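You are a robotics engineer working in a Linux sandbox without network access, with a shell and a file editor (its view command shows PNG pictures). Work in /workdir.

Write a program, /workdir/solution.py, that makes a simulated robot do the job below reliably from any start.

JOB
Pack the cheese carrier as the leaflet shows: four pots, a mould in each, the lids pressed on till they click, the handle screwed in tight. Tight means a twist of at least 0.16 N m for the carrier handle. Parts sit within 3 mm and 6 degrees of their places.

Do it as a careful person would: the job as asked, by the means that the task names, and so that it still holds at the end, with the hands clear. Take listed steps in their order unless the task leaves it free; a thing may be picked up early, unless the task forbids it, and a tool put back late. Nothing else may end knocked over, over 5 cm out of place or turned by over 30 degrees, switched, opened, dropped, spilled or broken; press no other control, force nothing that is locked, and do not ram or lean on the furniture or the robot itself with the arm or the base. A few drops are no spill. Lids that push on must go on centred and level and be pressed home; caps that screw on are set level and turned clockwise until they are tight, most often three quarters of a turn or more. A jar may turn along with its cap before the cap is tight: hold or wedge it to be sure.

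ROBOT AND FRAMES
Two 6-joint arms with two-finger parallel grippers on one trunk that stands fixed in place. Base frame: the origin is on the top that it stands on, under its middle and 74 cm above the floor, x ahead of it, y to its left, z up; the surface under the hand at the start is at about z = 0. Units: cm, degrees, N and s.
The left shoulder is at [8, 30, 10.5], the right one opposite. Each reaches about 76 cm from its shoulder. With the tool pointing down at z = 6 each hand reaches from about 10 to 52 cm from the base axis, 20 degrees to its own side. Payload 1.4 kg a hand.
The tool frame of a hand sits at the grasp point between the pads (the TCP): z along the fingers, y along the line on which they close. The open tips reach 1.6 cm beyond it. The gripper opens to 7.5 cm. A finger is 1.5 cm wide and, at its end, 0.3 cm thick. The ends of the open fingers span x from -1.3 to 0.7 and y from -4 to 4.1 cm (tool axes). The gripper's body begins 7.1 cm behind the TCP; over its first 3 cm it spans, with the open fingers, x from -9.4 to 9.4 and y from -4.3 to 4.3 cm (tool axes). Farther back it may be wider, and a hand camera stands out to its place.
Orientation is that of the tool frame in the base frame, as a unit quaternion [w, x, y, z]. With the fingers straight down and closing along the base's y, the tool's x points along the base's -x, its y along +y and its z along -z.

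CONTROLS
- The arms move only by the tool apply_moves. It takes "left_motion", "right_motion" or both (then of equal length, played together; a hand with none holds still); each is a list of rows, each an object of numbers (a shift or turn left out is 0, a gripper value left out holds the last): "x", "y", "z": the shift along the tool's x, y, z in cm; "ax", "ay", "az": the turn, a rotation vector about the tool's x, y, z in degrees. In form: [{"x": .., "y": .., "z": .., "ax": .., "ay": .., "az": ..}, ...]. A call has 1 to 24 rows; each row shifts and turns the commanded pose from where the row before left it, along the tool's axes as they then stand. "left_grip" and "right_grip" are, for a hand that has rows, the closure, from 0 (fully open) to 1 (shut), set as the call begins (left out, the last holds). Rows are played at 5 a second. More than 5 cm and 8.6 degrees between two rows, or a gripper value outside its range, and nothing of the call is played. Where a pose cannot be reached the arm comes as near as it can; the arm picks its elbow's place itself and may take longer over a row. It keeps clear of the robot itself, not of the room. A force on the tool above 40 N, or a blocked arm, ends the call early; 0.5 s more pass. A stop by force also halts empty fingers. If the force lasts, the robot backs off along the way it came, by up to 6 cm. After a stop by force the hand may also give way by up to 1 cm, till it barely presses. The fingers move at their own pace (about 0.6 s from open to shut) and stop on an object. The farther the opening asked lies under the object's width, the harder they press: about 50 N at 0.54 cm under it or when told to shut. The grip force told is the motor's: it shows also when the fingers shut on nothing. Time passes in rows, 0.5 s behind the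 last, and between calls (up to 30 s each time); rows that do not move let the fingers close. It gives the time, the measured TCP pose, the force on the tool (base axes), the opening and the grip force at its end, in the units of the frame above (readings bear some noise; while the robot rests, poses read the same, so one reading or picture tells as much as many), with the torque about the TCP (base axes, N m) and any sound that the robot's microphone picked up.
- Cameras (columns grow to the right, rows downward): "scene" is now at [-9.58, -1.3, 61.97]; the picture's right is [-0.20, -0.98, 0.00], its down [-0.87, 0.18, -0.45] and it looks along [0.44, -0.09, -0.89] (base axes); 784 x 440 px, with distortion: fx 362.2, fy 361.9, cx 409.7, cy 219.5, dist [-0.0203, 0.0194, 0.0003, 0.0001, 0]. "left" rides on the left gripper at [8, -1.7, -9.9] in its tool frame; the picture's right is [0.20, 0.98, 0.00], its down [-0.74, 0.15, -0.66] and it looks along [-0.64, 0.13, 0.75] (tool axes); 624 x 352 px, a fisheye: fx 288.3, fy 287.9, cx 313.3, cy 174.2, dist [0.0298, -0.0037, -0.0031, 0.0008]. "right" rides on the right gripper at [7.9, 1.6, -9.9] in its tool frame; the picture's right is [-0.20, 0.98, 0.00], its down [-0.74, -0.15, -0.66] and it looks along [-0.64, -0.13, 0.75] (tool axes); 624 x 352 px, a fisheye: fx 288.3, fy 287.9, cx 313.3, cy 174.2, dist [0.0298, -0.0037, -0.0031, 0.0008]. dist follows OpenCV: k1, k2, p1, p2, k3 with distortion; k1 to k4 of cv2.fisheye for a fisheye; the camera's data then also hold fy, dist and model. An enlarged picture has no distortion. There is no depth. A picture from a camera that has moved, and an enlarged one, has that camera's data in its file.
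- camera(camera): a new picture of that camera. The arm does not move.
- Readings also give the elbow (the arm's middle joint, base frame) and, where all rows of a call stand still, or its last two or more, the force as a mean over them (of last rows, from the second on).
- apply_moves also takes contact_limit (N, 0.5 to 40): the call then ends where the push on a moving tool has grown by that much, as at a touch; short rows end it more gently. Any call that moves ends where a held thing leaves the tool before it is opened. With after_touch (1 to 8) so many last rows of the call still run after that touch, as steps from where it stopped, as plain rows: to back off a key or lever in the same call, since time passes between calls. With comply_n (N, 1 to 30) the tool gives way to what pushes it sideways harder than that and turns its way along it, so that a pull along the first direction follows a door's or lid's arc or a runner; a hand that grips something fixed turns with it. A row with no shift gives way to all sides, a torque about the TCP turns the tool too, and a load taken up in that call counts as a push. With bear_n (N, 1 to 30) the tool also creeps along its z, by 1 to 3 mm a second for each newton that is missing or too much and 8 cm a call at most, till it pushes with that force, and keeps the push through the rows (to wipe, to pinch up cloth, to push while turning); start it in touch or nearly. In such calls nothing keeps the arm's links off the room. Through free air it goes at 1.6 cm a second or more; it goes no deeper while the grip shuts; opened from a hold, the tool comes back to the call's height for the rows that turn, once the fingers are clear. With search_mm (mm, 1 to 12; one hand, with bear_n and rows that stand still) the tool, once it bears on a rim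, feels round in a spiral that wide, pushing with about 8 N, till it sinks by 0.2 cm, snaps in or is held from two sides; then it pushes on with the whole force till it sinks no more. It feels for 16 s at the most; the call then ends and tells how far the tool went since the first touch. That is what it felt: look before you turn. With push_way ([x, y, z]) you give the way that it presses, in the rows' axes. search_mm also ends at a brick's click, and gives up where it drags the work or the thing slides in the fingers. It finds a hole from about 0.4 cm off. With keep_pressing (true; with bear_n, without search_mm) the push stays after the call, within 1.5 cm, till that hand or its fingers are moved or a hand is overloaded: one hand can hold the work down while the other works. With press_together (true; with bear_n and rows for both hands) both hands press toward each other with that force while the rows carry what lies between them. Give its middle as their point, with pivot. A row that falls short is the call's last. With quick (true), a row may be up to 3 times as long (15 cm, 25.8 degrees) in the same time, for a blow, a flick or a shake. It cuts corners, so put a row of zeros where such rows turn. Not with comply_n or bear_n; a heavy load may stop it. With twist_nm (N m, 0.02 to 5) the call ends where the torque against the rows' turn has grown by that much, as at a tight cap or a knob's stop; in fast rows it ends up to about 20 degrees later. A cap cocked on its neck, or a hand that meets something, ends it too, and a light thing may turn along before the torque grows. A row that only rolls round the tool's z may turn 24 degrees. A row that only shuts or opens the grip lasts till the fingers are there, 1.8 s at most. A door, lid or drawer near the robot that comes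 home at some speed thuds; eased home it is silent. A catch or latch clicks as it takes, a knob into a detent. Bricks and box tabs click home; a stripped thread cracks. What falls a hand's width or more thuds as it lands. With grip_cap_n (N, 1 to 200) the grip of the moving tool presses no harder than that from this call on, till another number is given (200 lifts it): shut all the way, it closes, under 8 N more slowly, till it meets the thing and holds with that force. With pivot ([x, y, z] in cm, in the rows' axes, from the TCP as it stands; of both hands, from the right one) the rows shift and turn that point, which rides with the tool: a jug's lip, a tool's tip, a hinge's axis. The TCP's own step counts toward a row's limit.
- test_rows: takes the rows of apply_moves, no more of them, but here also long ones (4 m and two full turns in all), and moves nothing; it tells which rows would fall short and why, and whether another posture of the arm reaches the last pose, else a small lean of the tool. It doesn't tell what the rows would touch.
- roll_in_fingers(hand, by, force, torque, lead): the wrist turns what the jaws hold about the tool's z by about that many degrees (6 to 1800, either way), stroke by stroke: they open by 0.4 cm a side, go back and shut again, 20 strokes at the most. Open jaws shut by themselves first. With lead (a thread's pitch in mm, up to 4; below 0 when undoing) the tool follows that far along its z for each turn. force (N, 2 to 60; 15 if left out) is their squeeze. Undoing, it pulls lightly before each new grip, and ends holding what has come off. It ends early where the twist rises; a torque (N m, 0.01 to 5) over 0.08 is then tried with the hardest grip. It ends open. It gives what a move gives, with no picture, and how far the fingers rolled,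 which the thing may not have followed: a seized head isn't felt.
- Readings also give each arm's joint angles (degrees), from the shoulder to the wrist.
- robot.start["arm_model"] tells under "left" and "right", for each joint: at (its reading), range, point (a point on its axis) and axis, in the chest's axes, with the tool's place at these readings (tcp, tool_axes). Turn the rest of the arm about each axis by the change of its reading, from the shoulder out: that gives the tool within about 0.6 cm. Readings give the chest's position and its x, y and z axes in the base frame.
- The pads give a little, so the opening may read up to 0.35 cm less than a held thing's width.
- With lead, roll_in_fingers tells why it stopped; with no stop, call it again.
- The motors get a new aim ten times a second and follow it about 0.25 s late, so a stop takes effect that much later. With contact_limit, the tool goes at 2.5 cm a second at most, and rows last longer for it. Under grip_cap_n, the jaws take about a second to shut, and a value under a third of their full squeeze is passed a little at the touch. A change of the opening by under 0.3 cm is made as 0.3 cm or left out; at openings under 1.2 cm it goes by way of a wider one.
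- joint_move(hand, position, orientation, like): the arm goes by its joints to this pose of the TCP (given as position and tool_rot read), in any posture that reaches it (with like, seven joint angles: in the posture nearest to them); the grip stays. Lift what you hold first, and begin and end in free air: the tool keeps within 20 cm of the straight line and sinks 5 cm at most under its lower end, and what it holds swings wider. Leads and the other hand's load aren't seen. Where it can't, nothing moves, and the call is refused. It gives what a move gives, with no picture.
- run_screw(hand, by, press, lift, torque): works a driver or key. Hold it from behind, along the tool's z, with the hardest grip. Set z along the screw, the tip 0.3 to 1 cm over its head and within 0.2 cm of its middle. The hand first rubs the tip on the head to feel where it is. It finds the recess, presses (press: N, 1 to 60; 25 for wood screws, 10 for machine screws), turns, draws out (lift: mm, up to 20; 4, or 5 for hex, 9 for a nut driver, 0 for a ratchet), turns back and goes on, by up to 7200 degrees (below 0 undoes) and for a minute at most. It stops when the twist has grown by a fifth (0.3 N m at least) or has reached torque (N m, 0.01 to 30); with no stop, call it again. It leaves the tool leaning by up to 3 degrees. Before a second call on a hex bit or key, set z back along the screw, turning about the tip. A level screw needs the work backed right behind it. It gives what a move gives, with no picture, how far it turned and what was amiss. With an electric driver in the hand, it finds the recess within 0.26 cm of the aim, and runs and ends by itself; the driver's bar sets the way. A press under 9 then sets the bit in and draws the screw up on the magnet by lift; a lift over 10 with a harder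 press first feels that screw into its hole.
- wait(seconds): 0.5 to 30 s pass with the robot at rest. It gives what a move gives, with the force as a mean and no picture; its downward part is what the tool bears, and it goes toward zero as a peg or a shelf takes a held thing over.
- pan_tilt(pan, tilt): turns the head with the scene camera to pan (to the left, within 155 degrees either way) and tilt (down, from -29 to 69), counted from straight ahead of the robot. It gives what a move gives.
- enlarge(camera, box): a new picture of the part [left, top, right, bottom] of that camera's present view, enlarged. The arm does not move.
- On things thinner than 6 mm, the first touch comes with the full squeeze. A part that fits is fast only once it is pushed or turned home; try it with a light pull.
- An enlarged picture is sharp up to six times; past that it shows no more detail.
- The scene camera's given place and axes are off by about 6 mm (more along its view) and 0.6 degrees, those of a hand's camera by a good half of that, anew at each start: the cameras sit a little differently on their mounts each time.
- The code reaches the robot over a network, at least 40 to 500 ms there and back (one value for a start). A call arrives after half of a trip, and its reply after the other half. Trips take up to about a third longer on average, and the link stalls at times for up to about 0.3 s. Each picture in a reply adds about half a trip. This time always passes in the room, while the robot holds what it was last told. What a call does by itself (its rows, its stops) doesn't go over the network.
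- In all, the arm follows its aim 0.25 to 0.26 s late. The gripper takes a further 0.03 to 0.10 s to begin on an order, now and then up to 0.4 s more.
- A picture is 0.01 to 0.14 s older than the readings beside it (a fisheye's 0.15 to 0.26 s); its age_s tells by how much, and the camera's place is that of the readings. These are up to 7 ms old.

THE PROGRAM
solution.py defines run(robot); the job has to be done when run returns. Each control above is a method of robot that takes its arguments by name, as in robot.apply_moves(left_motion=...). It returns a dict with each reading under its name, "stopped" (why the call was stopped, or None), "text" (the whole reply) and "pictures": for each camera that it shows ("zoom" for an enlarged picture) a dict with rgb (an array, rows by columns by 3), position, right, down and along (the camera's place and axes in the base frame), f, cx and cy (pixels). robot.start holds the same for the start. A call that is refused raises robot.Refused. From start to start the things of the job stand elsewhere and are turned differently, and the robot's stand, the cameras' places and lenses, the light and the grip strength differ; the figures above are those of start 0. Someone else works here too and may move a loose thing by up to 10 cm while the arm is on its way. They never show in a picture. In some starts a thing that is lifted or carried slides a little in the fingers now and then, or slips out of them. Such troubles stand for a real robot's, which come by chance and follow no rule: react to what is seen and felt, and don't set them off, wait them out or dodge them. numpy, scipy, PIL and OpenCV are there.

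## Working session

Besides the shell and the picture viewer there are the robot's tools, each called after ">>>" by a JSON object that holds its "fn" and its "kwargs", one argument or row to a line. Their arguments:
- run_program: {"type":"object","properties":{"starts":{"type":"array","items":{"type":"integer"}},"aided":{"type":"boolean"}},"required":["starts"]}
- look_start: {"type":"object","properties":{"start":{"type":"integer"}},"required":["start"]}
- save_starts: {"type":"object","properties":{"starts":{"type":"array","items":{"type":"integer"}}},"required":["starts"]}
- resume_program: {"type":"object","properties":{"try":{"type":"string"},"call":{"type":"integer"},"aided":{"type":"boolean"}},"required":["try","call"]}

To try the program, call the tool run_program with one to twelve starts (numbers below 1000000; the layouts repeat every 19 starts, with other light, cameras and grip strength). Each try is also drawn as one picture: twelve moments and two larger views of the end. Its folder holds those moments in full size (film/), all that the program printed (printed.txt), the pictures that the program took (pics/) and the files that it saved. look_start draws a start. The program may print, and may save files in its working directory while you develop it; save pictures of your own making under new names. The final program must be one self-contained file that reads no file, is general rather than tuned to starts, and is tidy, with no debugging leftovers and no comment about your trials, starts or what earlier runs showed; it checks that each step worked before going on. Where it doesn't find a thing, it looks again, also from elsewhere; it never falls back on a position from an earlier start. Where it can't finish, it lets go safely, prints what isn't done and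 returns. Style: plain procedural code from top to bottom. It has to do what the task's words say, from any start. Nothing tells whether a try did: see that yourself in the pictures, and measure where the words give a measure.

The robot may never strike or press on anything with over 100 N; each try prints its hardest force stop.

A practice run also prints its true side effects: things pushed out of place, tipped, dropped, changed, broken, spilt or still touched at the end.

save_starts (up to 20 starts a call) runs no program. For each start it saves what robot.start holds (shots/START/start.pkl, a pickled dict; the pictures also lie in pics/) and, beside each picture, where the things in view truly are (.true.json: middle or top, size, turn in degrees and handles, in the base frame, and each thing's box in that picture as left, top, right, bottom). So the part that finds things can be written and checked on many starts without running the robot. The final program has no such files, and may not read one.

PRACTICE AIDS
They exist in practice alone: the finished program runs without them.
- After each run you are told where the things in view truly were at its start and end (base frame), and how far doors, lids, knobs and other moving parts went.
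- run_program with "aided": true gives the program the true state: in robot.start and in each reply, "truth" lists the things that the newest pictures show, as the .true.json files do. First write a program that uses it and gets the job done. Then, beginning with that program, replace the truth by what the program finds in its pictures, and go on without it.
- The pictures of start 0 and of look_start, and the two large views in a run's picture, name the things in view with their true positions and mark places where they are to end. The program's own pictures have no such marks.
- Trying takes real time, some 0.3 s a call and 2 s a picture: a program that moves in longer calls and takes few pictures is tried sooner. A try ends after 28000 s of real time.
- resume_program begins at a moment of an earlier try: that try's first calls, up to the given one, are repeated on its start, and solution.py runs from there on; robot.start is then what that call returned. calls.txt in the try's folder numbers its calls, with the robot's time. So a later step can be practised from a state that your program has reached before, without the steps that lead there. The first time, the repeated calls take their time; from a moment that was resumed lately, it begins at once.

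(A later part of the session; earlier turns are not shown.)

```bash
cd /workdir/dev; wc -l core.py arm.py job.py dbg.py; cat core.py
```

```text
  337 core.py
  368 arm.py
  676 job.py
   83 dbg.py
 1464 total
"""Packs the cheese carrier: pots, moulds, lids and handle. Units are cm, degrees and N, in the base frame."""
import cv2
import numpy as np
from scipy.ndimage import map_coordinates
from scipy.spatial import cKDTree
from scipy.spatial.transform import Rotation

# ---------------------------------------------------------------- the things

UP = np.array([0.0, 0.0, 1.0])

# Per part: its hand, number and height; what it goes onto, its foot's height over the carrier's plate, how deep it
# goes in and with what play; where it is gripped when it stands and when it lies (height on the part, depth on the
# pad, width there); the tilt from which it settles upright by itself, and the tilts at which it can rest on a table.
PARTS = {
    "pot": dict(hand="left", count=4, height=5.0, onto="socket", seat=0.0, depth=1.6, play=0.25,
                standing=(4.0, 0.3, 5.35), lying=(3.3, 0.3, 5.25), steady=27, rests=(0, 88, 180)),
    "mould": dict(hand="right", count=4, height=5.2, onto="pot", seat=1.2, depth=3.82, play=0.25,
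                  standing=(4.55, 0.3, 5.35), lying=(4.4, 0.3, 5.35), steady=22, rests=(0, 83, 180)),
    "lid": dict(hand="right", count=4, height=2.2, onto="mould", seat=6.0, depth=0.4, play=0.13,
                standing=(1.9, 0.75, 1.85), lying=(0.6, 0.7, 5.5), steady=70, rests=(0, 143, 180)),
    "handle": dict(hand="right", count=1, height=10.5, onto="boss", seat=1.56, depth=0.8, play=0.13,
                   standing=(9.35, 0.2, 2.9), lying=(9.3, 0.65, 2.9), steady=0, rests=(0, 90)),
}

# The four sockets and the middle of the carrier's plate.
PLACES = np.array([(4.39, 4.39, 1.4), (4.39, -4.39, 1.4), (-4.39, 4.39, 1.4), (-4.39, -4.39, 1.4), (0.0, 0.0, 1.4)])
MIDDLE = 4
CARRIER = [("boss" if k == MIDDLE else "socket", foot) for k, foot in enumerate(PLACES)]

# Outline of one open finger near its tip, in the tool frame.
FINGER_LINES = np.array([[(0.45, 4.07, 1.6), (0.6, 4.35, -0.72)], [(0.6, 4.35, -0.72), (0.7, 4.76, -2.5)],
                         [(-0.38, 3.75, 1.5), (-2.92, 3.75, -1.5)], [(0.45, 3.75, 1.6), (0.45, 4.07, 1.6)],
                         [(0.45, 3.75, 1.6), (-0.38, 3.75, 1.6)]])

# Turned shapes, in cm from their foot: sharp rims (height, radius) and walls (height, radius, height, radius).
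SHAPES = {
    "pot": {"rims": [(5.0, 2.675), (5.0, 2.4), (0.3, 2.45)], "walls": [(0.3, 2.45, 5.0, 2.675)]},
    "mould": {"rims": [(5.2, 2.675), (5.2, 2.37), (3.82, 2.675), (0.16, 2.07)],
              "walls": [(3.82, 2.675, 5.2, 2.675), (0.16, 2.07, 3.82, 2.27)]},
    "lid": {"rims": [(0.7, 2.65), (0.49, 2.75), (2.2, 0.79), (0.7, 0.77), (1.91, 0.93)],
            "walls": [(0.49, 2.75, 0.7, 2.65), (0.7, 0.77, 1.91, 0.77), (1.91, 0.93, 2.2, 0.79)]},
    "handle": {"rims": [(0.0, 1.39), (1.1, 1.39), (8.33, 1.47), (10.47, 1.28)],
               "walls": [(0.0, 1.39, 1.1, 1.39), (1.1, 1.39, 1.6, 0.6), (1.6, 0.6, 7.42, 0.6), (7.42, 0.68, 8.33, 1.47),
                         (8.33, 1.47, 10.33, 1.47), (10.33, 1.47, 10.47, 1.28)]},
    "socket": {"rims": [(1.56, 3.19), (1.56, 2.79), (0.0, 3.19)], "walls": [(0.0, 3.19, 1.56, 3.19)]},
    "boss": {"rims": [(1.56, 1.33), (0.0, 1.38), (2.33, 0.3)], "walls": [(0.0, 1.38, 1.56, 1.38), (1.56, 0.38, 2.3, 0.38)]},
    "fingers": {"rims": [], "walls": [], "lines": np.vstack([FINGER_LINES, FINGER_LINES * [1, -1, 1]])},
}

# Rings (height, radius) just under the coloured surface of each part.
PAINT = {"pot": [(0.8, 2.0), (2.6, 2.1), (4.4, 2.2), (3.0, 0.8)], "mould": [(1.0, 1.6), (4.8, 2.2), (4.8, 0.9)],
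         "lid": [(0.6, 2.3), (0.6, 1.6), (1.5, 0.4)], "handle": [(8.8, 1.0), (10.0, 1.0), (9.4, 0.4)]}


def unit(v):
    return v / np.linalg.norm(v, axis=-1, keepdims=True)


def turn(vector):
    return Rotation.from_rotvec(np.asarray(vector, float), degrees=True).as_matrix()


def between(a, b):
    """The shortest turn that takes direction a to direction b."""
    return Rotation.align_vectors([b], [a])[0].as_matrix()


def ring(height, radius, count):
    angles = np.linspace(0, 2 * np.pi, count, endpoint=False)
    return np.c_[radius * np.cos(angles), radius * np.sin(angles), np.full(count, height)]


def compass(direction):
    return np.degrees(np.arctan2(direction[1], direction[0]))


def thing(parts, place, axes=None):
    """A rigid group of shapes: one shape's name, or a list of (name, foot in the group's own frame)."""
    if isinstance(parts, str):
        parts = [(parts, np.zeros(3))]
    return {"name": parts[0][0], "parts": parts, "p": np.array(place, float), "R": np.eye(3) if axes is None else axes}


def middle(item):
    return item["p"] + item["R"][:, 2] * (PARTS[item["name"]]["height"] / 2 if item["name"] in PARTS else 0)


def apart(one, other):
    return np.linalg.norm(middle(one) - middle(other))


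def tilt_of(item):
    return np.degrees(np.arccos(np.clip(item["R"][2, 2], -1, 1)))


def lowest(item):
    axis = item["R"][:, 2]
    return item["p"][2] + min(z * axis[2] - r * np.hypot(*axis[:2]) for z, r in SHAPES[item["name"]]["rims"] + [(0, 1)])


def resting(name, tilt, heading, spot):
    """The part tipped toward the heading, with its middle over the spot and its lowest point at the spot's height."""
    item = thing(name, np.zeros(3), turn([0, 0, heading]) @ turn([0, tilt, 0]))
    return dict(item, p=spot - np.append(middle(item)[:2], lowest(item)))


# ---------------------------------------------------------------- finding things in pictures

def project(view, points):
    """Pixels of base-frame points in an enlarged (distortion-free) picture."""
    d = points - view["position"]
    depth = np.maximum(d @ view["along"], 0.5)
    return np.stack([view["cx"] + view["f"] * (d @ view["right"]) / depth,
                     view["cy"] + view["f"] * (d @ view["down"]) / depth], -1)


def find_edges(view):
    """Adds the picture's edge points, and per edge direction the distance to the nearest of them."""
    image = cv2.GaussianBlur(np.sqrt(view["rgb"].astype(np.float32) + 12.0) * 20.0, (0, 0), 1.1)
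    gx, gy = cv2.Sobel(image, cv2.CV_32F, 1, 0), cv2.Sobel(image, cv2.CV_32F, 0, 1)
    xx, yy, xy = (gx * gx).mean(2), (gy * gy).mean(2), (gx * gy).mean(2)
    angle = 0.5 * np.arctan2(2 * xy, xx - yy)
    strength = np.sqrt(0.5 * (xx + yy + np.hypot(xx - yy, 2 * xy)))
    low = max(9.0, 2.2 * float(np.median(strength)))
    crest = cv2.Canny((8 * strength * np.cos(angle)).astype(np.int16), (8 * strength * np.sin(angle)).astype(np.int16),
                      8 * low, 16 * low, L2gradient=True)
    v, u = np.nonzero(crest)
    a = angle[v, u]
    before, after = (map_coordinates(strength, [v + s * np.sin(a), u + s * np.cos(a)], order=1, mode="nearest")
                     for s in (-1, 1))
    shift = np.clip(0.5 * (after - before) / np.maximum(2 * strength[v, u] - before - after, 1e-3), -0.7, 0.7)
    view["edges"] = np.c_[u + shift * np.cos(a), v + shift * np.sin(a)]
    view["tree"] = cKDTree(np.c_[view["edges"], 6 * np.cos(2 * a), 6 * np.sin(2 * a)])
    view["gaps"] = np.empty((8,) + crest.shape, np.float32)
    for k in range(8):
        alike = np.cos(2 * a - k * np.pi / 4) > 0.75
        blank = np.ones(crest.shape, np.uint8)
        blank[v[alike], u[alike]] = 0
        view["gaps"][k] = cv2.distanceTransform(blank, cv2.DIST_L2, 3)
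    view.setdefault("clear", np.ones(crest.shape, bool))
    r, g, b = cv2.split(cv2.GaussianBlur(view["rgb"].astype(np.float32), (0, 0), 1.5) + 2.0)
    warm, cool = (g - b) / np.maximum(r - b, 1e-3), (g - r) / np.maximum(b - r, 1e-3)
    view["tints"] = {"pot": (b < 0.75 * r) & (warm > -0.25) & (warm < 0.38),
                     "handle": (b < 0.8 * r) & (warm > 0.34) & (warm < 0.8) & (r > 30),
                     "lid": (r < 0.8 * b) & (cool > -0.1) & (cool < 0.46),
                     "mould": (np.minimum(r, b) > 0.72 * np.maximum(r, b)) & (g > 45)}


def hidden(points, eye, item, margin):
    """Which points the item's walls, grown by the margin, hide from the eye."""
    out = np.zeros(len(points), bool)
    start, way = (eye - item["p"]) @ item["R"], (points - eye) @ item["R"]
    rise = np.where(np.abs(way[:, 2]) < 1e-6, 1e-6, way[:, 2])
    for name, foot in item["parts"]:
        o = start - foot
        for z0, r0, z1, r1 in SHAPES[name]["walls"]:
            flare = (r1 - r0) / (z1 - z0)
            radius, growth = r0 + margin + flare * (o[2] - z0), flare * rise
            a = way[:, 0] ** 2 + way[:, 1] ** 2 - growth ** 2
            b = way[:, :2] @ o[:2] - radius * growth
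            low, high = (z0 - margin - o[2]) / rise, (z1 + margin - o[2]) / rise
            enter, leave = np.maximum(np.minimum(low, high), 0), np.minimum(np.maximum(low, high), 1)
            t = np.stack([enter, leave, np.clip(-b / np.maximum(a, 1e-9), enter, leave)])
            out |= (enter < leave) & ((a * t * t + 2 * b * t).min(0) + o[:2] @ o[:2] < radius ** 2)
    return out


def outline(view, item, others=(), spacing=0.3):
    """The item's edges that the view should show: points and their directions, in the item's frame."""
    eye = (view["position"] - item["p"]) @ item["R"]
    points, ways = [], []
    for name, foot in item["parts"]:
        for height, radius in SHAPES[name]["rims"]:
            rim = ring(height, radius, int(2 * np.pi * radius / spacing) + 1)
            points.append(foot + rim)
            ways.append(np.cross(UP, rim) / radius)
        for a, b in np.array(SHAPES[name].get("lines", ())):
            share = np.linspace(0, 1, 2 * int(np.linalg.norm(b - a) / spacing * 2) + 3)[1::2]
            points.append(foot + a + np.outer(share, b - a))
            ways.append(np.tile(unit(b - a), (len(share), 1)))
        o = eye - foot
        for z0, r0, z1, r1 in SHAPES[name]["walls"]:
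            flare, z = (r1 - r0) / (z1 - z0), np.arange(z0 + spacing / 2, z1 - 0.1, spacing)
            cosine = (r0 + flare * (o[2] - z0)) / max(np.hypot(o[0], o[1]), 1e-6)
            for side in (-1, 1) if abs(cosine) < 0.95 else ():
                a = np.arctan2(o[1], o[0]) + side * np.arccos(cosine)
                way = np.array([flare * np.cos(a), flare * np.sin(a), 1.0])
                points.append(foot + [r0 * np.cos(a), r0 * np.sin(a), z0] + np.outer(z - z0, way))
                ways.append(np.tile(unit(way), (len(z), 1)))
    points, ways = np.vstack(points), np.vstack(ways)
    world = points @ item["R"].T + item["p"]
    keep = ~hidden(world, view["position"], item, -0.04)
    for other in others:
        keep &= ~hidden(world, view["position"], other, 0.12)
    points, ways, world = points[keep], ways[keep], world[keep]
    # Where a rim is seen edge-on its points crowd together; only one of them per cell of the picture counts.
    cell = 0.6 * spacing * view["f"] / max((middle(item) - view["position"]) @ view["along"], 1.0)
    first = np.unique(np.floor(project(view, world) / cell) @ [1.0, 1e4], return_index=True)[1]
    return points[first], ways[first]


def in_view(view, pixels):
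    """Rounded pixel indices, and which of them lie in the picture and clear of the fingers."""
    rows, columns = view["clear"].shape
    u, v = np.rint(pixels[..., 0]).astype(int), np.rint(pixels[..., 1]).astype(int)
    inside = (u > 1) & (u < columns - 2) & (v > 1) & (v < rows - 2)
    u, v = np.clip(u, 0, columns - 1), np.clip(v, 0, rows - 1)
    return u, v, inside & view["clear"][v, u]


def edge_normals(view, world, ways):
    pixels = project(view, world)
    step = project(view, world + 0.02 * ways) - pixels
    return pixels, np.arctan2(step[..., 0], -step[..., 1])


def match(view, item, points, ways, shifts, reach):
    """For each shift of the item, the share of its outline that lies within reach (pixels) of like edges."""
    world = points @ item["R"].T + item["p"]
    _, angle = edge_normals(view, world, ways @ item["R"].T)
    u, v, seen = in_view(view, project(view, world + shifts[:, None]))
    gap = view["gaps"][np.rint(angle * 8 / np.pi).astype(int) % 8, v, u]
    return (np.maximum(0, 1 - gap / reach) * seen).sum(1) / np.maximum(seen.sum(1), 0.5 * len(points) + 1)


def refine(view, item, others=(), slack=(1.0, 1.0, 1.0, 4.0, 4.0, 4.0), reaches=(5, 4, 3, 2.2, 1.6, 1.2, 1.2)):
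    """Fits the item's pose to the edges; slack is how far it may be off (cm along, degrees about x, y, z)."""
    item = dict(item)
    moved, stiffness = np.zeros(6), np.diag(4.0 / np.square(slack))
    for k, reach in enumerate(reaches):
        if k in (0, 3):
            points, ways = outline(view, item, others)
            if len(points) < 30:
                return dict(item, fit=0.0, count=0)
        world = points @ item["R"].T + item["p"]
        centre = world.mean(0)
        pixels, angle = edge_normals(view, world, ways @ item["R"].T)
        normal = np.c_[np.cos(angle), np.sin(angle)]
        seen = in_view(view, pixels)[2]
        distance, nearest = view["tree"].query(np.c_[pixels, 6 * np.cos(2 * angle), 6 * np.sin(2 * angle)])
        error = ((view["edges"][nearest] - pixels) * normal).sum(1)
        weight = seen * (distance < 2 * reach + 2.5) / (1 + (error / reach) ** 2) ** 2
        slope = np.stack([((project(view, world + 0.01 * e) - pixels) * normal).sum(1) * 100 for e in np.eye(3)], 1)
        jacobian = np.c_[slope, np.radians(np.cross(world - centre, slope))]
        step = np.linalg.solve(jacobian.T @ (jacobian * weight[:, None]) + stiffness,
                               jacobian.T @ (weight * error) - stiffness @ moved)
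        moved += step
        item["p"] = centre + step[:3] + turn(step[3:]) @ (item["p"] - centre)
        item["R"] = turn(step[3:]) @ item["R"]
    item["count"] = int(seen.sum())
    item["fit"] = float((seen * (distance < 4) / (1 + (error / 1.5) ** 4)).sum() / max(seen.sum(), 0.4 * len(points)))
    return item


def best_fit(*items):
    return max(items, key=lambda item: item["fit"])


def locate(view, item, others=(), spread=1.5, slack=(1.0, 1.0, 1.0, 4.0, 4.0, 4.0), tries=6):
    """Searches a cube of half-width spread round the item's pose and refines the best few matches."""
    points, ways = outline(view, item, others, 0.45)
    if len(points) < 8:
        return dict(item, fit=0.0, count=0)
    sight = unit(points.mean(0) @ item["R"].T + item["p"] - view["position"])
    across = unit(np.cross(sight, view["down"]))
    flat, deep = np.linspace(-spread, spread, 25), np.linspace(-spread, spread, 9)
    shifts = np.stack(np.meshgrid(flat, flat, deep), -1).reshape(-1, 3) @ [across, np.cross(sight, across), sight]
    scale = view["f"] / ((item["p"] - view["position"]) @ view["along"])
    score = match(view, item, points, ways, shifts, max(3.0, scale * spread / 10))
    found = []
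    for _ in range(tries):
        best = shifts[score.argmax()]
        found.append(refine(view, dict(item, p=item["p"] + best), others, slack))
        off = shifts - best
        score[np.linalg.norm(off - 0.75 * np.outer(off @ sight, sight), axis=1) < 0.14 * spread] = -1
    best = best_fit(*found)
    return best_fit(best, refine(view, best, others, slack, (14, 12, 10, 8, 7, 6, 5, 4, 3, 2.2, 1.6, 1.2, 1.2)))


def tinted(view, item, others=(), shifts=np.zeros((1, 3)), density=16):
    """For each shift of the item, the share of what is to be seen of it that has its colour."""
    name = item["name"]
    if name not in PAINT:
        return np.ones(len(shifts))
    spots = np.vstack([ring(*circle, density) for circle in PAINT[name]]) @ item["R"].T + item["p"] + shifts[:, None]
    u, v, seen = in_view(view, project(view, spots))
    for other in others:
        seen &= ~hidden(spots.reshape(-1, 3), view["position"], other, 0.0).reshape(seen.shape)
    return (view["tints"][name][v, u] & seen).sum(1) / np.maximum(seen.sum(1), 0.35 * seen.shape[1])


def worth(item):
    """How much of the picture a fit explains, less what it lacks."""
    return item["count"] * (item["fit"] - 0.45)


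def shown(view, item, others):
    """Whether the picture shows most of the fitted item, and in its colour."""
    return item["count"] > 0.5 * len(outline(view, item)[0]) and tinted(view, item, others)[0] > 0.45


def in_line(view, item, other):
    sight = unit(middle(item) - view["position"])
    return np.linalg.norm(np.cross(middle(other) - middle(item), sight)) < 2.3


def scan(view, postures, centre, half, slack, others=(), tries=14, step=0.4):
    """Slides each posture of a thing over the table, half (x, y) to each side of the centre; gives the best fits."""
    tile = np.arange(-5.0, 5.0, step)
    shifts = np.stack(np.meshgrid(tile, tile, [0.0]), -1).reshape(-1, 3)
    peaks = []
    for x in centre[0] + np.arange(5 - half[0], half[0], 10.0):
        for y in centre[1] + np.arange(5 - half[1], half[1], 10.0):
            for posture in postures:
                probe = dict(posture, p=posture["p"] + [x, y, 0])
                likely = shifts[tinted(view, probe, (), shifts, 3) > 0.55]
                likely = likely[tinted(view, probe, others, likely, 3) > 0.55] if len(likely) else likely
                depth = (probe["p"] - view["position"]) @ view["along"]
                if len(likely) and depth > 5:
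                    points, ways = outline(view, probe, spacing=0.6)
                    score = match(view, probe, points, ways, likely, max(3.0, view["f"] * step / depth))
                    while score.max() > 0.25:
                        best = likely[score.argmax()]
                        peaks.append(((score.max() - 0.2) * len(points) ** 0.5, dict(probe, p=probe["p"] + best)))
                        score[np.linalg.norm(likely - best, axis=1) < 4] = 0
    chosen = []
    for _, item in sorted(peaks, key=lambda peak: -peak[0]):
        if len(chosen) < tries and sum(apart(item, c) < 2.5 for c in chosen) < min(len(postures), 5):
            chosen.append(item)
    found = []
    for item in sorted((refine(view, c, others, slack) for c in chosen), key=worth, reverse=True):
        if item["fit"] > 0.4 and all(apart(item, c) > 3.5 for c in found):
            item = max(item, locate(view, item, others, 0.8, slack), key=worth)
        if shown(view, item, others) and all(apart(item, c) > 3.5 and not in_line(view, item, c) for c in found):
            found.append(item)
    return found
```

```bash
cd /workdir/dev; cat arm.py; cat dbg.py; cat build.py
```

```text
# ---------------------------------------------------------------- arms

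state = {}
SIDE = {"left": 1, "right": -1}
JOINTS = [0, 1, 3, 4, 5, 6]
STIFFNESS = np.array([80.0, 80.0, 80.0, 40.0, 10.0, 10.0]) * 100  # of the joints, N cm per radian
WRIST = np.array([-4.45, 0.0, -16.3])
# How far to its side of the carrier a hand may roam; on the left a counter stands beside the work top.
ROOM_BESIDE = {"left": 40.0, "right": 58.0}
# Farther ahead than this the work top holds other things, among them the leaflet with its drawings of the parts.
ROOM_AHEAD = 45.0
OPEN = 7.5
CAMERA = {"left": np.array([8.0, -1.7, -9.9]), "right": np.array([7.9, 1.6, -9.9])}
SQUEEZE = 35
# One finger as balls (x, y from its pad, z, radius) and as slices (z, front x, back x, thickness).
FINGER_BALLS = np.array([(0.05, 0.15, 1.3, 0.35), (-0.3, 0.25, 0.0, 0.55), (-1.0, 0.4, -2.0, 1.0),
                         (-0.3, 1.0, -4.7, 1.2), (-4.2, 0.8, -5.0, 1.2), (-8.0, 0.8, -7.0, 1.4)])
FINGER_SLICES = ((1.7, 0.5, -0.45, 0.35), (-0.7, 0.65, -2.3, 0.65), (-6.3, 1.0, -7.0, 2.3))


class Trouble(Exception):
    """A step did not work out and may be tried again."""


def call(name, **arguments):
    try:
        reply = getattr(state["robot"], name)(**arguments)
    except state["robot"].Refused as refusal:
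        raise Trouble(f"{name} was refused: {refusal}")
    if "clock" in reply:
        state["reading"] = reply
    state["heard"] += str(reply.get("heard", ""))
    dbg_call(name, arguments, reply)  #D
    return reply


def reading(hand, name):
    return np.array(state["reading"][hand + "_" + name], float)


def read_axes(hand):
    return Rotation.from_quat(np.roll(reading(hand, "tool_rot"), -1)).as_matrix()


def wrist_axles(hand, place, axes):
    """The axes about which the wrist pitches, yaws and rolls at this pose."""
    pitch = unit(np.cross(UP, place + axes @ WRIST - np.append(arm_foot(hand), 0)))
    return np.array([pitch, unit(np.cross(axes[:, 2], pitch)), axes[:, 2]])


def pose(hand):
    """The TCP's place, and the tool's axes corrected by the wrist's skew that its camera has shown."""
    place, axes = reading(hand, "position"), read_axes(hand)
    return place, turn(state[hand]["skew"] @ wrist_axles(hand, place, axes)) @ axes


def as_read(hand, place, axes):
    """What the tool's axes read when they truly stand so."""
    read = axes
    for _ in range(3):
        read = turn(-state[hand]["skew"] @ wrist_axles(hand, place, read)) @ axes
    return read


def leaning(heading, lean):
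    """Tool axes with the fingers closing level, pointing down and by lean degrees toward the heading."""
    return turn([0, 0, heading]) @ turn([0, -lean, 0]) @ np.diag([-1.0, 1.0, -1.0])


def heading_of(axes):
    return compass(axes[:, 1]) - 90


def wrapped(angle):
    return (angle + 180) % 360 - 180


def arm_foot(hand):
    return np.array(state["model"][hand]["point"][0][:2]) + state["chest"][:2]


def bearing(hand, place):
    return compass(place[:2] - arm_foot(hand))


def chain(hand, angles):
    """The TCP's place, the tool's axes and the Jacobian at these joint angles."""
    model = state["model"][hand]
    spin, shift, lines = np.eye(3), np.zeros(3), []
    for joint, angle in zip(JOINTS, angles):
        point, axle = model["point"][joint] + state["chest"], np.array(model["axis"][joint])
        lines.append((spin @ point + shift, spin @ axle))
        step = turn(axle * (angle - model["at"][joint]))
        spin, shift = spin @ step, shift + spin @ (point - step @ point)
    tcp = spin @ (model["tcp"] + state["chest"]) + shift
    points, axles = np.array(lines).transpose(1, 0, 2)
    return tcp, spin @ np.array(model["tool_axes"]).T, np.c_[np.cross(axles, tcp - points), axles].T


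def joint_room(hand, place, axes):
    """Degrees left to the nearest joint limit, or to a stretched elbow, at this pose; negative if out of reach."""
    limits = np.array(state["model"][hand]["range"])[JOINTS]
    limits[2, 0] = 40.0
    axes, swing = as_read(hand, place, axes), bearing(hand, place)
    spins = np.array(state["model"][hand]["axis"])[:, 2]
    roll = np.clip(wrapped(heading_of(axes) - swing), -110, 110)
    angles = np.array([swing * np.sign(spins[0]), 15.0, 90.0, 50.0, 90.0, roll * SIDE[hand]])
    weights = np.repeat([1.0, 20.0], 3)
    for _ in range(25):
        tcp, tool, jacobian = chain(hand, angles)
        error = weights * np.append(place - tcp, Rotation.from_matrix(axes @ tool.T).as_rotvec())
        if np.linalg.norm(error) < 0.1:
            dbg_angles[:] = angles  #D
            return float(np.minimum(angles - limits[:, 0], limits[:, 1] - angles).min())
        jacobian = weights[:, None] * jacobian
        step = np.degrees(np.linalg.solve(jacobian.T @ jacobian + 0.5 * np.eye(6), jacobian.T @ error))
        angles += step * min(1.0, 30 / np.abs(step).max())
    return -90.0
dbg_angles = np.zeros(6)  #D


def move(hand, *poses, pace=3.0, swing=8.0, rest=0, opening=None, **limits):
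    """Moves the TCP straight through the poses, at most pace cm and swing degrees a row, then rests some rows.

    Tells whether one of the given limits stopped it."""
    place, axes, rows = reading(hand, "position"), read_axes(hand), []
    for goal, goal_axes in poses:
        way = goal - place
        spin = Rotation.from_matrix(axes.T @ as_read(hand, goal, goal_axes)).as_rotvec(degrees=True)
        count = int(max(1, np.ceil(np.linalg.norm(way) / pace), np.ceil(np.linalg.norm(spin) / swing)))
        for _ in range(count):
            rows.append(dict(zip(("x", "y", "z", "ax", "ay", "az"), (np.append(way @ axes, spin) / count).tolist())))
            axes = axes @ turn(spin / count)
        place = goal
    rows += [{"z": 0.0}] * rest
    jaws = {} if opening is None else {hand + "_grip": 1 - opening / OPEN}
    rows = dbg_drop(hand, rows, jaws)  #D
    for first in range(0, len(rows), 24):
        reply = call("apply_moves", **{hand + "_motion": rows[first:first + 24]}, **jaws, **limits)
        stopped = reply["stopped"]
        if state[hand]["held"] and ("left the tool" in str(stopped) or not gripping(hand)):
            name, state[hand]["held"] = state[hand]["held"]["name"], None
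            state["fallen"][name] = reading(hand, "position")
            state.update(dropped=name, searched=False)
            raise Trouble(f"the {name} slipped out of the fingers")
        if stopped:
            state[hand]["wound"] = np.zeros(6)
            if not limits:
                raise Trouble(f"a move was cut short ({stopped})")
            return True
        if any("out of reach" in key for key in reply) and np.linalg.norm(reading(hand, "position") - place) > 1.5:
            raise Trouble(f"the {hand} arm fell short")
    return False


def settle(hand, place, axes, within=0.08, tries=3):
    """Takes out what friction left of the last move."""
    for _ in range(tries):
        now, now_axes = pose(hand)
        if np.linalg.norm(now - place) < within and Rotation.from_matrix(now_axes.T @ axes).magnitude() < 0.02:
            return
        move(hand, (place, axes))


def spring(hand, force):
    """How far the command has to lie beyond the tool (cm, degrees) for the soft joints to push straight down."""
    jacobian = chain(hand, reading(hand, "joint angles")[JOINTS])[2]
    give = jacobian @ (-force * jacobian[2] / STIFFNESS)
    return np.append(give[:3], np.degrees(give[3:]))


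def press(hand, force, over=None, **options):
    """Pushes down on what the hand touches with about this force, steering the TCP back over the given place."""
    place, axes = pose(hand)
    more = spring(hand, force) - state[hand]["wound"]
    state[hand]["wound"] = spring(hand, force)
    drift = 0 if over is None else (over - place) * [1, 1, 0]
    move(hand, (place + more[:3] + drift, turn(more[3:]) @ axes), pace=0.7, rest=1, **options)


def bearing_force(hand):
    """The upward force on the resting tool."""
    call("apply_moves", **{hand + "_motion": [{"z": 0.0}] * 3})
    dbg("mean force", reading(hand, "mean force"))  #D
    return reading(hand, "mean force")[2]


def set_jaws(hand, opening, force=200):
    call("apply_moves", **{hand + "_motion": [{"z": 0.0}], hand + "_grip": 1 - opening / OPEN}, grip_cap_n=force)


def gripping(hand):
    return reading(hand, "gripper_force") > 3 and reading(hand, "grip_width") > 0.8


def rise(hand, by, **options):
    place, axes = pose(hand)
    move(hand, (place + by * UP, axes), pace=1.5, **options)


def in_hand(hand, item):
    """The item's pose in the tool frame."""
    place, axes = pose(hand)
    return dict(item, p=(item["p"] - place) @ axes, R=axes.T @ item["R"])


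def at_tool(item, place, axes):
    """The base-frame pose of an item given in the tool frame."""
    return dict(item, p=place + axes @ item["p"], R=axes @ item["R"])


def packed(carrier):
    """The carrier with all that has been put into it."""
    return dict(carrier, parts=CARRIER + [(name, PLACES[k] + PARTS[name]["seat"] * UP) for name, k in state["placed"]])


def loose(name):
    return [item for item in state["loose"] if item["name"] == name]


def missing(name):
    """How many parts of this kind are neither packed, held nor known to lie somewhere."""
    held = state[PARTS[name]["hand"]]["held"]
    names = [kind for kind, _ in state["placed"]] + [item["name"] for item in state["loose"] + [held] if item]
    return PARTS[name]["count"] - names.count(name)


def obstacles(hand, skip=None):
    """The robot's own feet and what is known to be on the table, as upright posts (x, y, radius, top)."""
    posts = [(*arm_foot(side), 5.5, 16.0) for side in SIDE] + [(*state["chest"][:2], 6.0, 60.0)]
    items = [item for item in state["loose"] if not skip or apart(item, skip) > 3]
    for item in items + ([packed(state[hand]["carrier"])] if state[hand]["carrier"] else []):
        for name, foot in item["parts"]:
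            for z0, r0, z1, r1 in SHAPES[name]["walls"]:
                for z in np.linspace(z0, z1, 3) if tilt_of(item) > 20 else (z1,):
                    x, y, top = item["p"] + item["R"] @ (foot + z * UP)
                    posts.append((x, y, max(r0, r1), top + max(r0, r1) * np.hypot(*item["R"][:2, 2])))
    return np.array(posts)


def with_floor(posts, height):
    return np.vstack([posts, (0, 0, 200, height)])


def clearance(hand, place, axes, opening, posts, held=None):
    """The least gap between the posts and the fingers, the hand's camera or a held part."""
    finger = FINGER_BALLS + [0, opening / 2, 0, 0]
    balls = [finger, finger * [1, -1, 1, 1], [(*CAMERA[hand] + (0.3, 0, -0.4), 1.9)]]
    for height, radius in SHAPES[held["name"]]["rims"] if held else ():
        balls.append(np.c_[ring(height, radius, 8) @ held["R"].T + held["p"], np.full(8, 0.2)])
    balls = np.vstack(balls)
    centres = balls[:, :3] @ axes.T + place
    beside = np.linalg.norm(centres[:, None, :2] - posts[:, :2], axis=2) - posts[:, 2]
    above = centres[:, 2:] - posts[:, 3]
    gaps = np.hypot(np.maximum(beside, 0), np.maximum(above, 0)) + np.minimum(np.maximum(beside, above), 0)
    return float((gaps.min(1) - balls[:, 3]).min())


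def within_reach(hand, place, axes):
    """The pose, leaned outward as far as the arm needs to get there."""
    pitch = wrist_axles(hand, place, axes)[0]
    leaned = (turn(-lean * pitch) @ axes for lean in range(0, 45, 3))
    return place, next((tool for tool in leaned if joint_room(hand, place, tool) > 3), axes)


def travel(hand, place, axes, opening=None):
    """Goes to a pose up, across and down, no higher than it takes to clear what stands between."""
    (start, start_axes), held, foot = pose(hand), state[hand]["held"], arm_foot(hand)
    first, last = bearing(hand, start), bearing(hand, place)
    swing = last + wrapped(heading_of(axes) - last) - first - wrapped(heading_of(start_axes) - first)
    lean = Rotation.from_matrix(start_axes.T @ turn([0, 0, -swing]) @ axes).as_rotvec(degrees=True)
    count = int(np.ceil(max(np.linalg.norm((place - start)[:2]) / 3, np.hypot(swing, np.linalg.norm(lean)) / 8, 1)))
    nearest = min(np.linalg.norm(start[:2] - foot), np.linalg.norm(place[:2] - foot), 24.0)
    all_known = held and missing("pot" if hand == "left" else "mould") <= 0
    posts = obstacles(hand)
    posts = with_floor(posts[posts[:, 3] < 15], 2.8 if all_known else 5.8)
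    width = max(float(reading(hand, "grip_width")), opening or 0)
    route, heights = [], []
    for share in np.linspace(0, 1, count + 1):
        out = (start + share * (place - start))[:2] - foot
        spot = foot + unit(out) * max(np.linalg.norm(out), nearest)
        tool = turn([0, 0, share * swing]) @ start_axes @ turn(share * lean)
        height = min(start[2], place[2])
        while height < 26 and clearance(hand, np.append(spot, height), tool, width, posts, held) < 1.2:
            height += 0.4
        route.append((spot, tool))
        heights.append(height)
    heights = np.array([max(heights[max(k - 1, 0):k + 2]) for k in range(count + 1)])
    heights[[0, -1]] = np.maximum(heights[[0, -1]], (start[2], place[2]))
    heights = np.minimum(np.maximum.accumulate(heights), np.maximum.accumulate(heights[::-1])[::-1])
    stops = [within_reach(hand, np.append(spot, height), tool) for (spot, tool), height in zip(route, heights)]
    leave = [stops[0]] * 2 if heights[0] > start[2] + 0.3 else []
    arrive = [stops[-1], (place, axes)] if heights[-1] > place[2] + 0.1 else []
    move(hand, *leave, *stops[1:], *arrive, pace=3.5, swing=8.4, rest=1, opening=opening)


def park(hand, outward, distance=20):
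    """Holds the hand out of the way, swung outward by so many degrees, but never beyond the work top's side."""
    room = ROOM_BESIDE[hand] + SIDE[hand] * (state["carrier"]["p"][1] - arm_foot(hand)[1]) if state["carrier"] else 0
    if room < distance:
        outward = min(outward, np.degrees(np.arcsin(max(room / distance, -1))))
    heading = SIDE[hand] * outward
    place = np.append(arm_foot(hand), 17.0) + turn([0, 0, heading]) @ [distance, 0, 0]
    travel(hand, place, leaning(heading, 10), OPEN)


# ---------------------------------------------------------------- cameras

CLOSE, WIDE, WIDEST = (150, 0, 470, 200), (115, 0, 505, 250), (60, 0, 564, 300)


def survey(target, half_width):
    """An enlarged picture by the head camera that covers half_width cm to each side of the target."""
    head = state["head"]
    sight = target - head["position"]
    tilt = np.degrees(np.arctan2(-sight[2], np.hypot(sight[0], sight[1])))
    call("pan_tilt", pan=float(compass(sight)), tilt=float(min(tilt, 68.0)))
    half = min(head["f"] * half_width / np.linalg.norm(sight), 340.0)
    box = [head["cx"] - half, head["cy"] - 0.56 * half, head["cx"] + half, head["cy"] + 0.56 * half]
    view = dict(call("enlarge", camera="scene", box=[int(edge) for edge in box])["pictures"]["zoom"])
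    view["position"] = view["position"] + state["head offset"] * np.array(view["along"])
    find_edges(view)
    return view


def look(hand, box=CLOSE):
    """An enlarged picture by a hand's camera, placed by where it shows the fingertips, with the fingers masked."""
    view = dict(call("enlarge", camera=hand, box=list(box))["pictures"]["zoom"])
    find_edges(view)
    mounts, opening = state[hand]["mounts"], float(reading(hand, "grip_width"))
    place, axes = pose(hand)
    view["position"] = (view["position"] - place) @ read_axes(hand)
    for key in ("right", "down", "along"):
        view[key] = view[key] @ read_axes(hand)
    if opening > OPEN - 0.1 and len(mounts) < 5:
        tips = locate(view, thing("fingers", np.zeros(3)), spread=1.1, slack=(0.4, 0.4, 0.4, 0.2, 0.2, 0.2), tries=10)
        dbg("tips", tips["p"], tips["fit"])  #D
        if tips["fit"] > 0.55:
            mounts.append(tips["p"])
    if mounts:
        view["position"] = view["position"] - np.median(mounts, axis=0)
    covered = np.zeros(view["clear"].shape, np.uint8)
    for side in (-1, 1):
        slices = [[(x, side * (opening / 2 + y), z) for x in (front, back) for y in (0, thick)]
                  for z, front, back, thick in FINGER_SLICES]
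        for near, far in zip(slices, slices[1:]):
            cv2.fillConvexPoly(covered, cv2.convexHull(project(view, np.array(near + far)).astype(np.int32)), 1)
    view["clear"] = cv2.dilate(covered, np.ones((9, 9), np.uint8)) == 0
    view["position"] = place + axes @ view["position"]
    for key in ("right", "down", "along"):
        view[key] = axes @ view[key]
    return view


def level(hand, view, upright):
    """Corrects the hand's tilt, and its picture's, so that a thing known to stand upright does; gives that thing."""
    place, axes = pose(hand)
    tilt = Rotation.from_matrix(between(upright["R"][:, 2], UP)).as_rotvec(degrees=True)
    state[hand]["skew"] = state[hand]["skew"] + tilt[:2] @ np.linalg.pinv(wrist_axles(hand, place, axes)[:, :2])
    state[hand]["levelled"] = True
    fix = pose(hand)[1] @ axes.T
    view["position"] = place + fix @ (view["position"] - place)
    for key in ("right", "down", "along"):
        view[key] = fix @ view[key]
    dbg("level", Rotation.from_matrix(fix).as_rotvec(degrees=True), "skew", state[hand]["skew"], "q", reading(hand, "joint angles")[JOINTS].round(0), "at", upright["p"])  #D
    return dict(upright, p=place + fix @ (upright["p"] - place), R=fix @ upright["R"])


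import pickle, time, os, signal  #D
np.set_printoptions(precision=2, suppress=True, linewidth=200)  #D
DBG = {"n": 0, "t": time.time(), "log": [], "first": 0}  #D
def dbg_alarm(*a):  #D
    print("WATCHDOG", flush=True); dbg_flush(); os._exit(3)  #D
signal.signal(signal.SIGALRM, dbg_alarm); signal.alarm(WALL)  #D
def dbg_flush():  #D
    pickle.dump(DBG["log"], open("log.pkl", "wb"))  #D
def dbg(*a):  #D
    print("   ", *[round(x, 2) if isinstance(x, float) else x for x in a])  #D
def dbg_call(name, args, r):  #D
    DBG["n"] += 1  #D
    if time.time() - DBG["t"] > WALL or DBG["n"] - DBG["first"] > 1200: dbg_alarm()  #D
    known = ("stopped", "text", "clock", "pictures", "truth", "chest position", "chest axes", "head pan, tilt", "taken")  #D
    extra = {k: v for k, v in r.items() if k not in known and not k.startswith(("left_", "right_", "stopped")) and "joints allow" not in k}  #D
    if r.get("truth"): DBG["truth"] = r["truth"] if isinstance(r["truth"], list) else r["truth"].get("things", [])  #D
    if name in ("enlarge", "pan_tilt"):  #D
        return  #D
    DBG["log"].append((DBG["n"], name, args, {k: v for k, v in r.items() if k != "pictures"}))  #D
    hand = args.get("hand") or ("left" if "left_motion" in args else "right")  #D
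    opts = {k: (len(v) if k.endswith("motion") else np.round(v, 2) if not isinstance(v, str) else v) for k, v in args.items()}  #D
    print(f"#{DBG['n']} t={r.get('clock')} w={time.time()-DBG['t']:.0f}", name if name != "apply_moves" else "", " ".join(f"{k}={v}" for k, v in opts.items()), "->", r.get(hand + "_position"), "F", r.get(hand + "_contact_force"), "T", r.get(hand + "_torque"), "w", r.get(hand + "_grip_width"), r.get(hand + "_gripper_force"), ("STOP " + str(r["stopped"])) if r["stopped"] else "", extra or "")  #D
def dbg_show(tag, view, items, others=()):  #D
    im = view["rgb"].copy()  #D
    cols = [(255, 255, 0), (255, 0, 255), (0, 255, 255), (0, 255, 0)]  #D
    for i, it in enumerate(items):  #D
        P, _ = outline(view, it, [o for o in list(items) + list(others) if o is not it])  #D
        u, v, seen = in_view(view, project(view, P @ it["R"].T + it["p"]))  #D
        for a, b in zip(u[seen], v[seen]): im[b:b + 2, a:a + 2] = cols[i % 4]  #D
    cv2.putText(im, " ".join(f"{it.get('fit', 0):.2f}" for it in items), (5, im.shape[0] - 8), 0, 0.6, (0, 255, 0), 2)  #D
    cv2.imwrite(f"v{DBG['n']:03d}_{tag}.jpg", im[:, :, ::-1], [1, 85])  #D
    with open(f"v{DBG['n']:03d}_{tag}.pkl", "wb") as f:  #D
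        pickle.dump({"view": {k: view[k] for k in ("position", "right", "down", "along", "f", "cx", "cy")}, "png": cv2.imencode(".png", view["rgb"])[1], "clear": np.packbits(view["clear"]), "items": items, "others": list(others), "truth": DBG["truth"], "placed": list(state["placed"]), "carrier": state["carrier"]}, f)  #D
    print(f"    v{DBG['n']}", tag, "; ".join(f"{it['p']} {it['R'][:, 2]} fit {it.get('fit', 0):.2f}/{it.get('count', 0)}" for it in items[:6]))  #D
def dbg_save(tag):  #D
    keep = {k: v for k, v in state.items() if k not in ("robot", "reading")}  #D
    keep["head"] = {k: v for k, v in keep["head"].items() if k != "rgb"}  #D
    keep["reading"] = {k: v for k, v in state["reading"].items() if k not in ("pictures", "arm_model")}  #D
    pickle.dump(keep, open(f"state_{DBG['n']}.pkl", "wb")); dbg_flush()  #D
    print("SAVED", tag, DBG["n"], flush=True)  #D
def dbg_load():  #D
    if RESUME is None: return False  #D
    import base64  #D
    state.update(pickle.loads(base64.b64decode(RESUME[1]))); DBG["n"] = DBG["first"] = RESUME[0]  #D
    for h in SIDE:  #D
        if np.shape(state[h]["skew"]) == (3, 3):  #D
            A = read_axes(h); v = A @ Rotation.from_matrix(state[h]["skew"]).as_rotvec(degrees=True)  #D
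            state[h]["skew"] = v @ np.linalg.inv(wrist_axles(h, reading(h, "position"), A)); state["head offset"] = -2.4; state["loose"] = []  #D
    return True  #D
DBG["carries"] = {}; DBG["armed"] = None; DBG["truth"] = []  #D
print("BEGAN", time.strftime("%H:%M:%S"))  #D
def dbg_arm(name):  #D
    k = DBG["carries"][name] = DBG["carries"].get(name, 0) + 1  #D
    if k in DROPS.get(name, ()):  #D
        seed = int(abs(state["head"]["position"][0]) * 1e4) + k + len(name) * 17  #D
        DBG["armed"] = np.random.default_rng(seed).uniform(*DROP_SHARE)  #D
def dbg_drop(hand, rows, jaws):  #D
    if DBG["armed"] is None: return rows  #D
    share, DBG["armed"] = DBG["armed"], None  #D
    n = max(2, int(share * (len(rows) - 2)))  #D
    print("DROP at row", n, "of", len(rows))  #D
    for first in range(0, n, 24): call("apply_moves", **{hand + "_motion": rows[first:min(first + 24, n)]})  #D
    w = float(reading(hand, "grip_width"))  #D
    call("apply_moves", **{hand + "_motion": rows[n:n + 2], hand + "_grip": 1 - min(w + 1.2, OPEN) / OPEN})  #D
    jaws[hand + "_grip"] = 1.0  #D
    return [{"z": 0.0}] * 3  #D
def dbg_true(name, near):  #D
    ts = [t for t in DBG["truth"] if name in t["name"] and (name != "carrier" or "handle" not in t["name"])]  #D
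    return min(ts, key=lambda t: np.linalg.norm(np.array(t["centre"]) - near), default=None)  #D
def dbg_truth(view, held, below, place):  #D
    h = dbg_true(held["name"], middle(held)); c = dbg_true("carrier", below["p"])  #D
    if not h or not c: return  #D
    if below["name"] in PARTS:  #D
        b = dbg_true(below["name"], middle(below))  #D
        if not b: return  #D
        tb = np.array(b["centre"])  #D
    else:  #D
        tb = np.array([*c["centre"][:2], 0]) + turn([0, 0, (c["yaw"] + 45) % 90 - 45]) @ PLACES[place]  #D
    err = (middle(held) - middle(below)) - (np.array(h["centre"]) - tb)  #D
    hand = PARTS[held["name"]]["hand"]; ax = pose(hand)[1]  #D
    print("    AIM", held["name"], place, "lean", round(float(np.degrees(np.arccos(-ax[2, 2])))), "err along/side/up", err @ turn([0, 0, heading_of(ax)]), "true rel", (np.array(h["centre"]) - tb) @ turn([0, 0, heading_of(ax)]), "tilt", h["tilt"], round(tilt_of(held), 1))  #D
import sys,base64,re,os
os.chdir('/workdir/dev')
parts=[a for a in sys.argv[1:] if a.endswith('.py')] or ['job.py']
res=[a for a in sys.argv[1:] if a.endswith('.pkl')]
wall=[int(a) for a in sys.argv[1:] if a.isdigit()] or [2100]
s=open('core.py').read()+f'WALL = {wall[0]}; DROPS = {os.environ.get("DROPS","{}")}; DROP_SHARE = {os.environ.get("SHARE","(0.2, 1.0)")}  #D\n'+''.join(open(f).read() for f in ['dbg.py','arm.py']+parts)
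r='None'
if res: r=repr((int(re.findall(r'state_(\d+)',res[0])[0]),base64.b64encode(open(res[0],'rb').read()).decode()))
s+=f'RESUME = {r}  #D\n'
if 'final' in sys.argv:
    s=''.join(open(f).read() for f in ['core.py','arm.py']+parts)
    s=''.join(l for l in s.splitlines(True) if not l.rstrip().endswith('#D'))
compile(s,'solution.py','exec')
open('/workdir/dev/built.py' if 'test' in sys.argv else '/workdir/solution.py','w').write(s)
```

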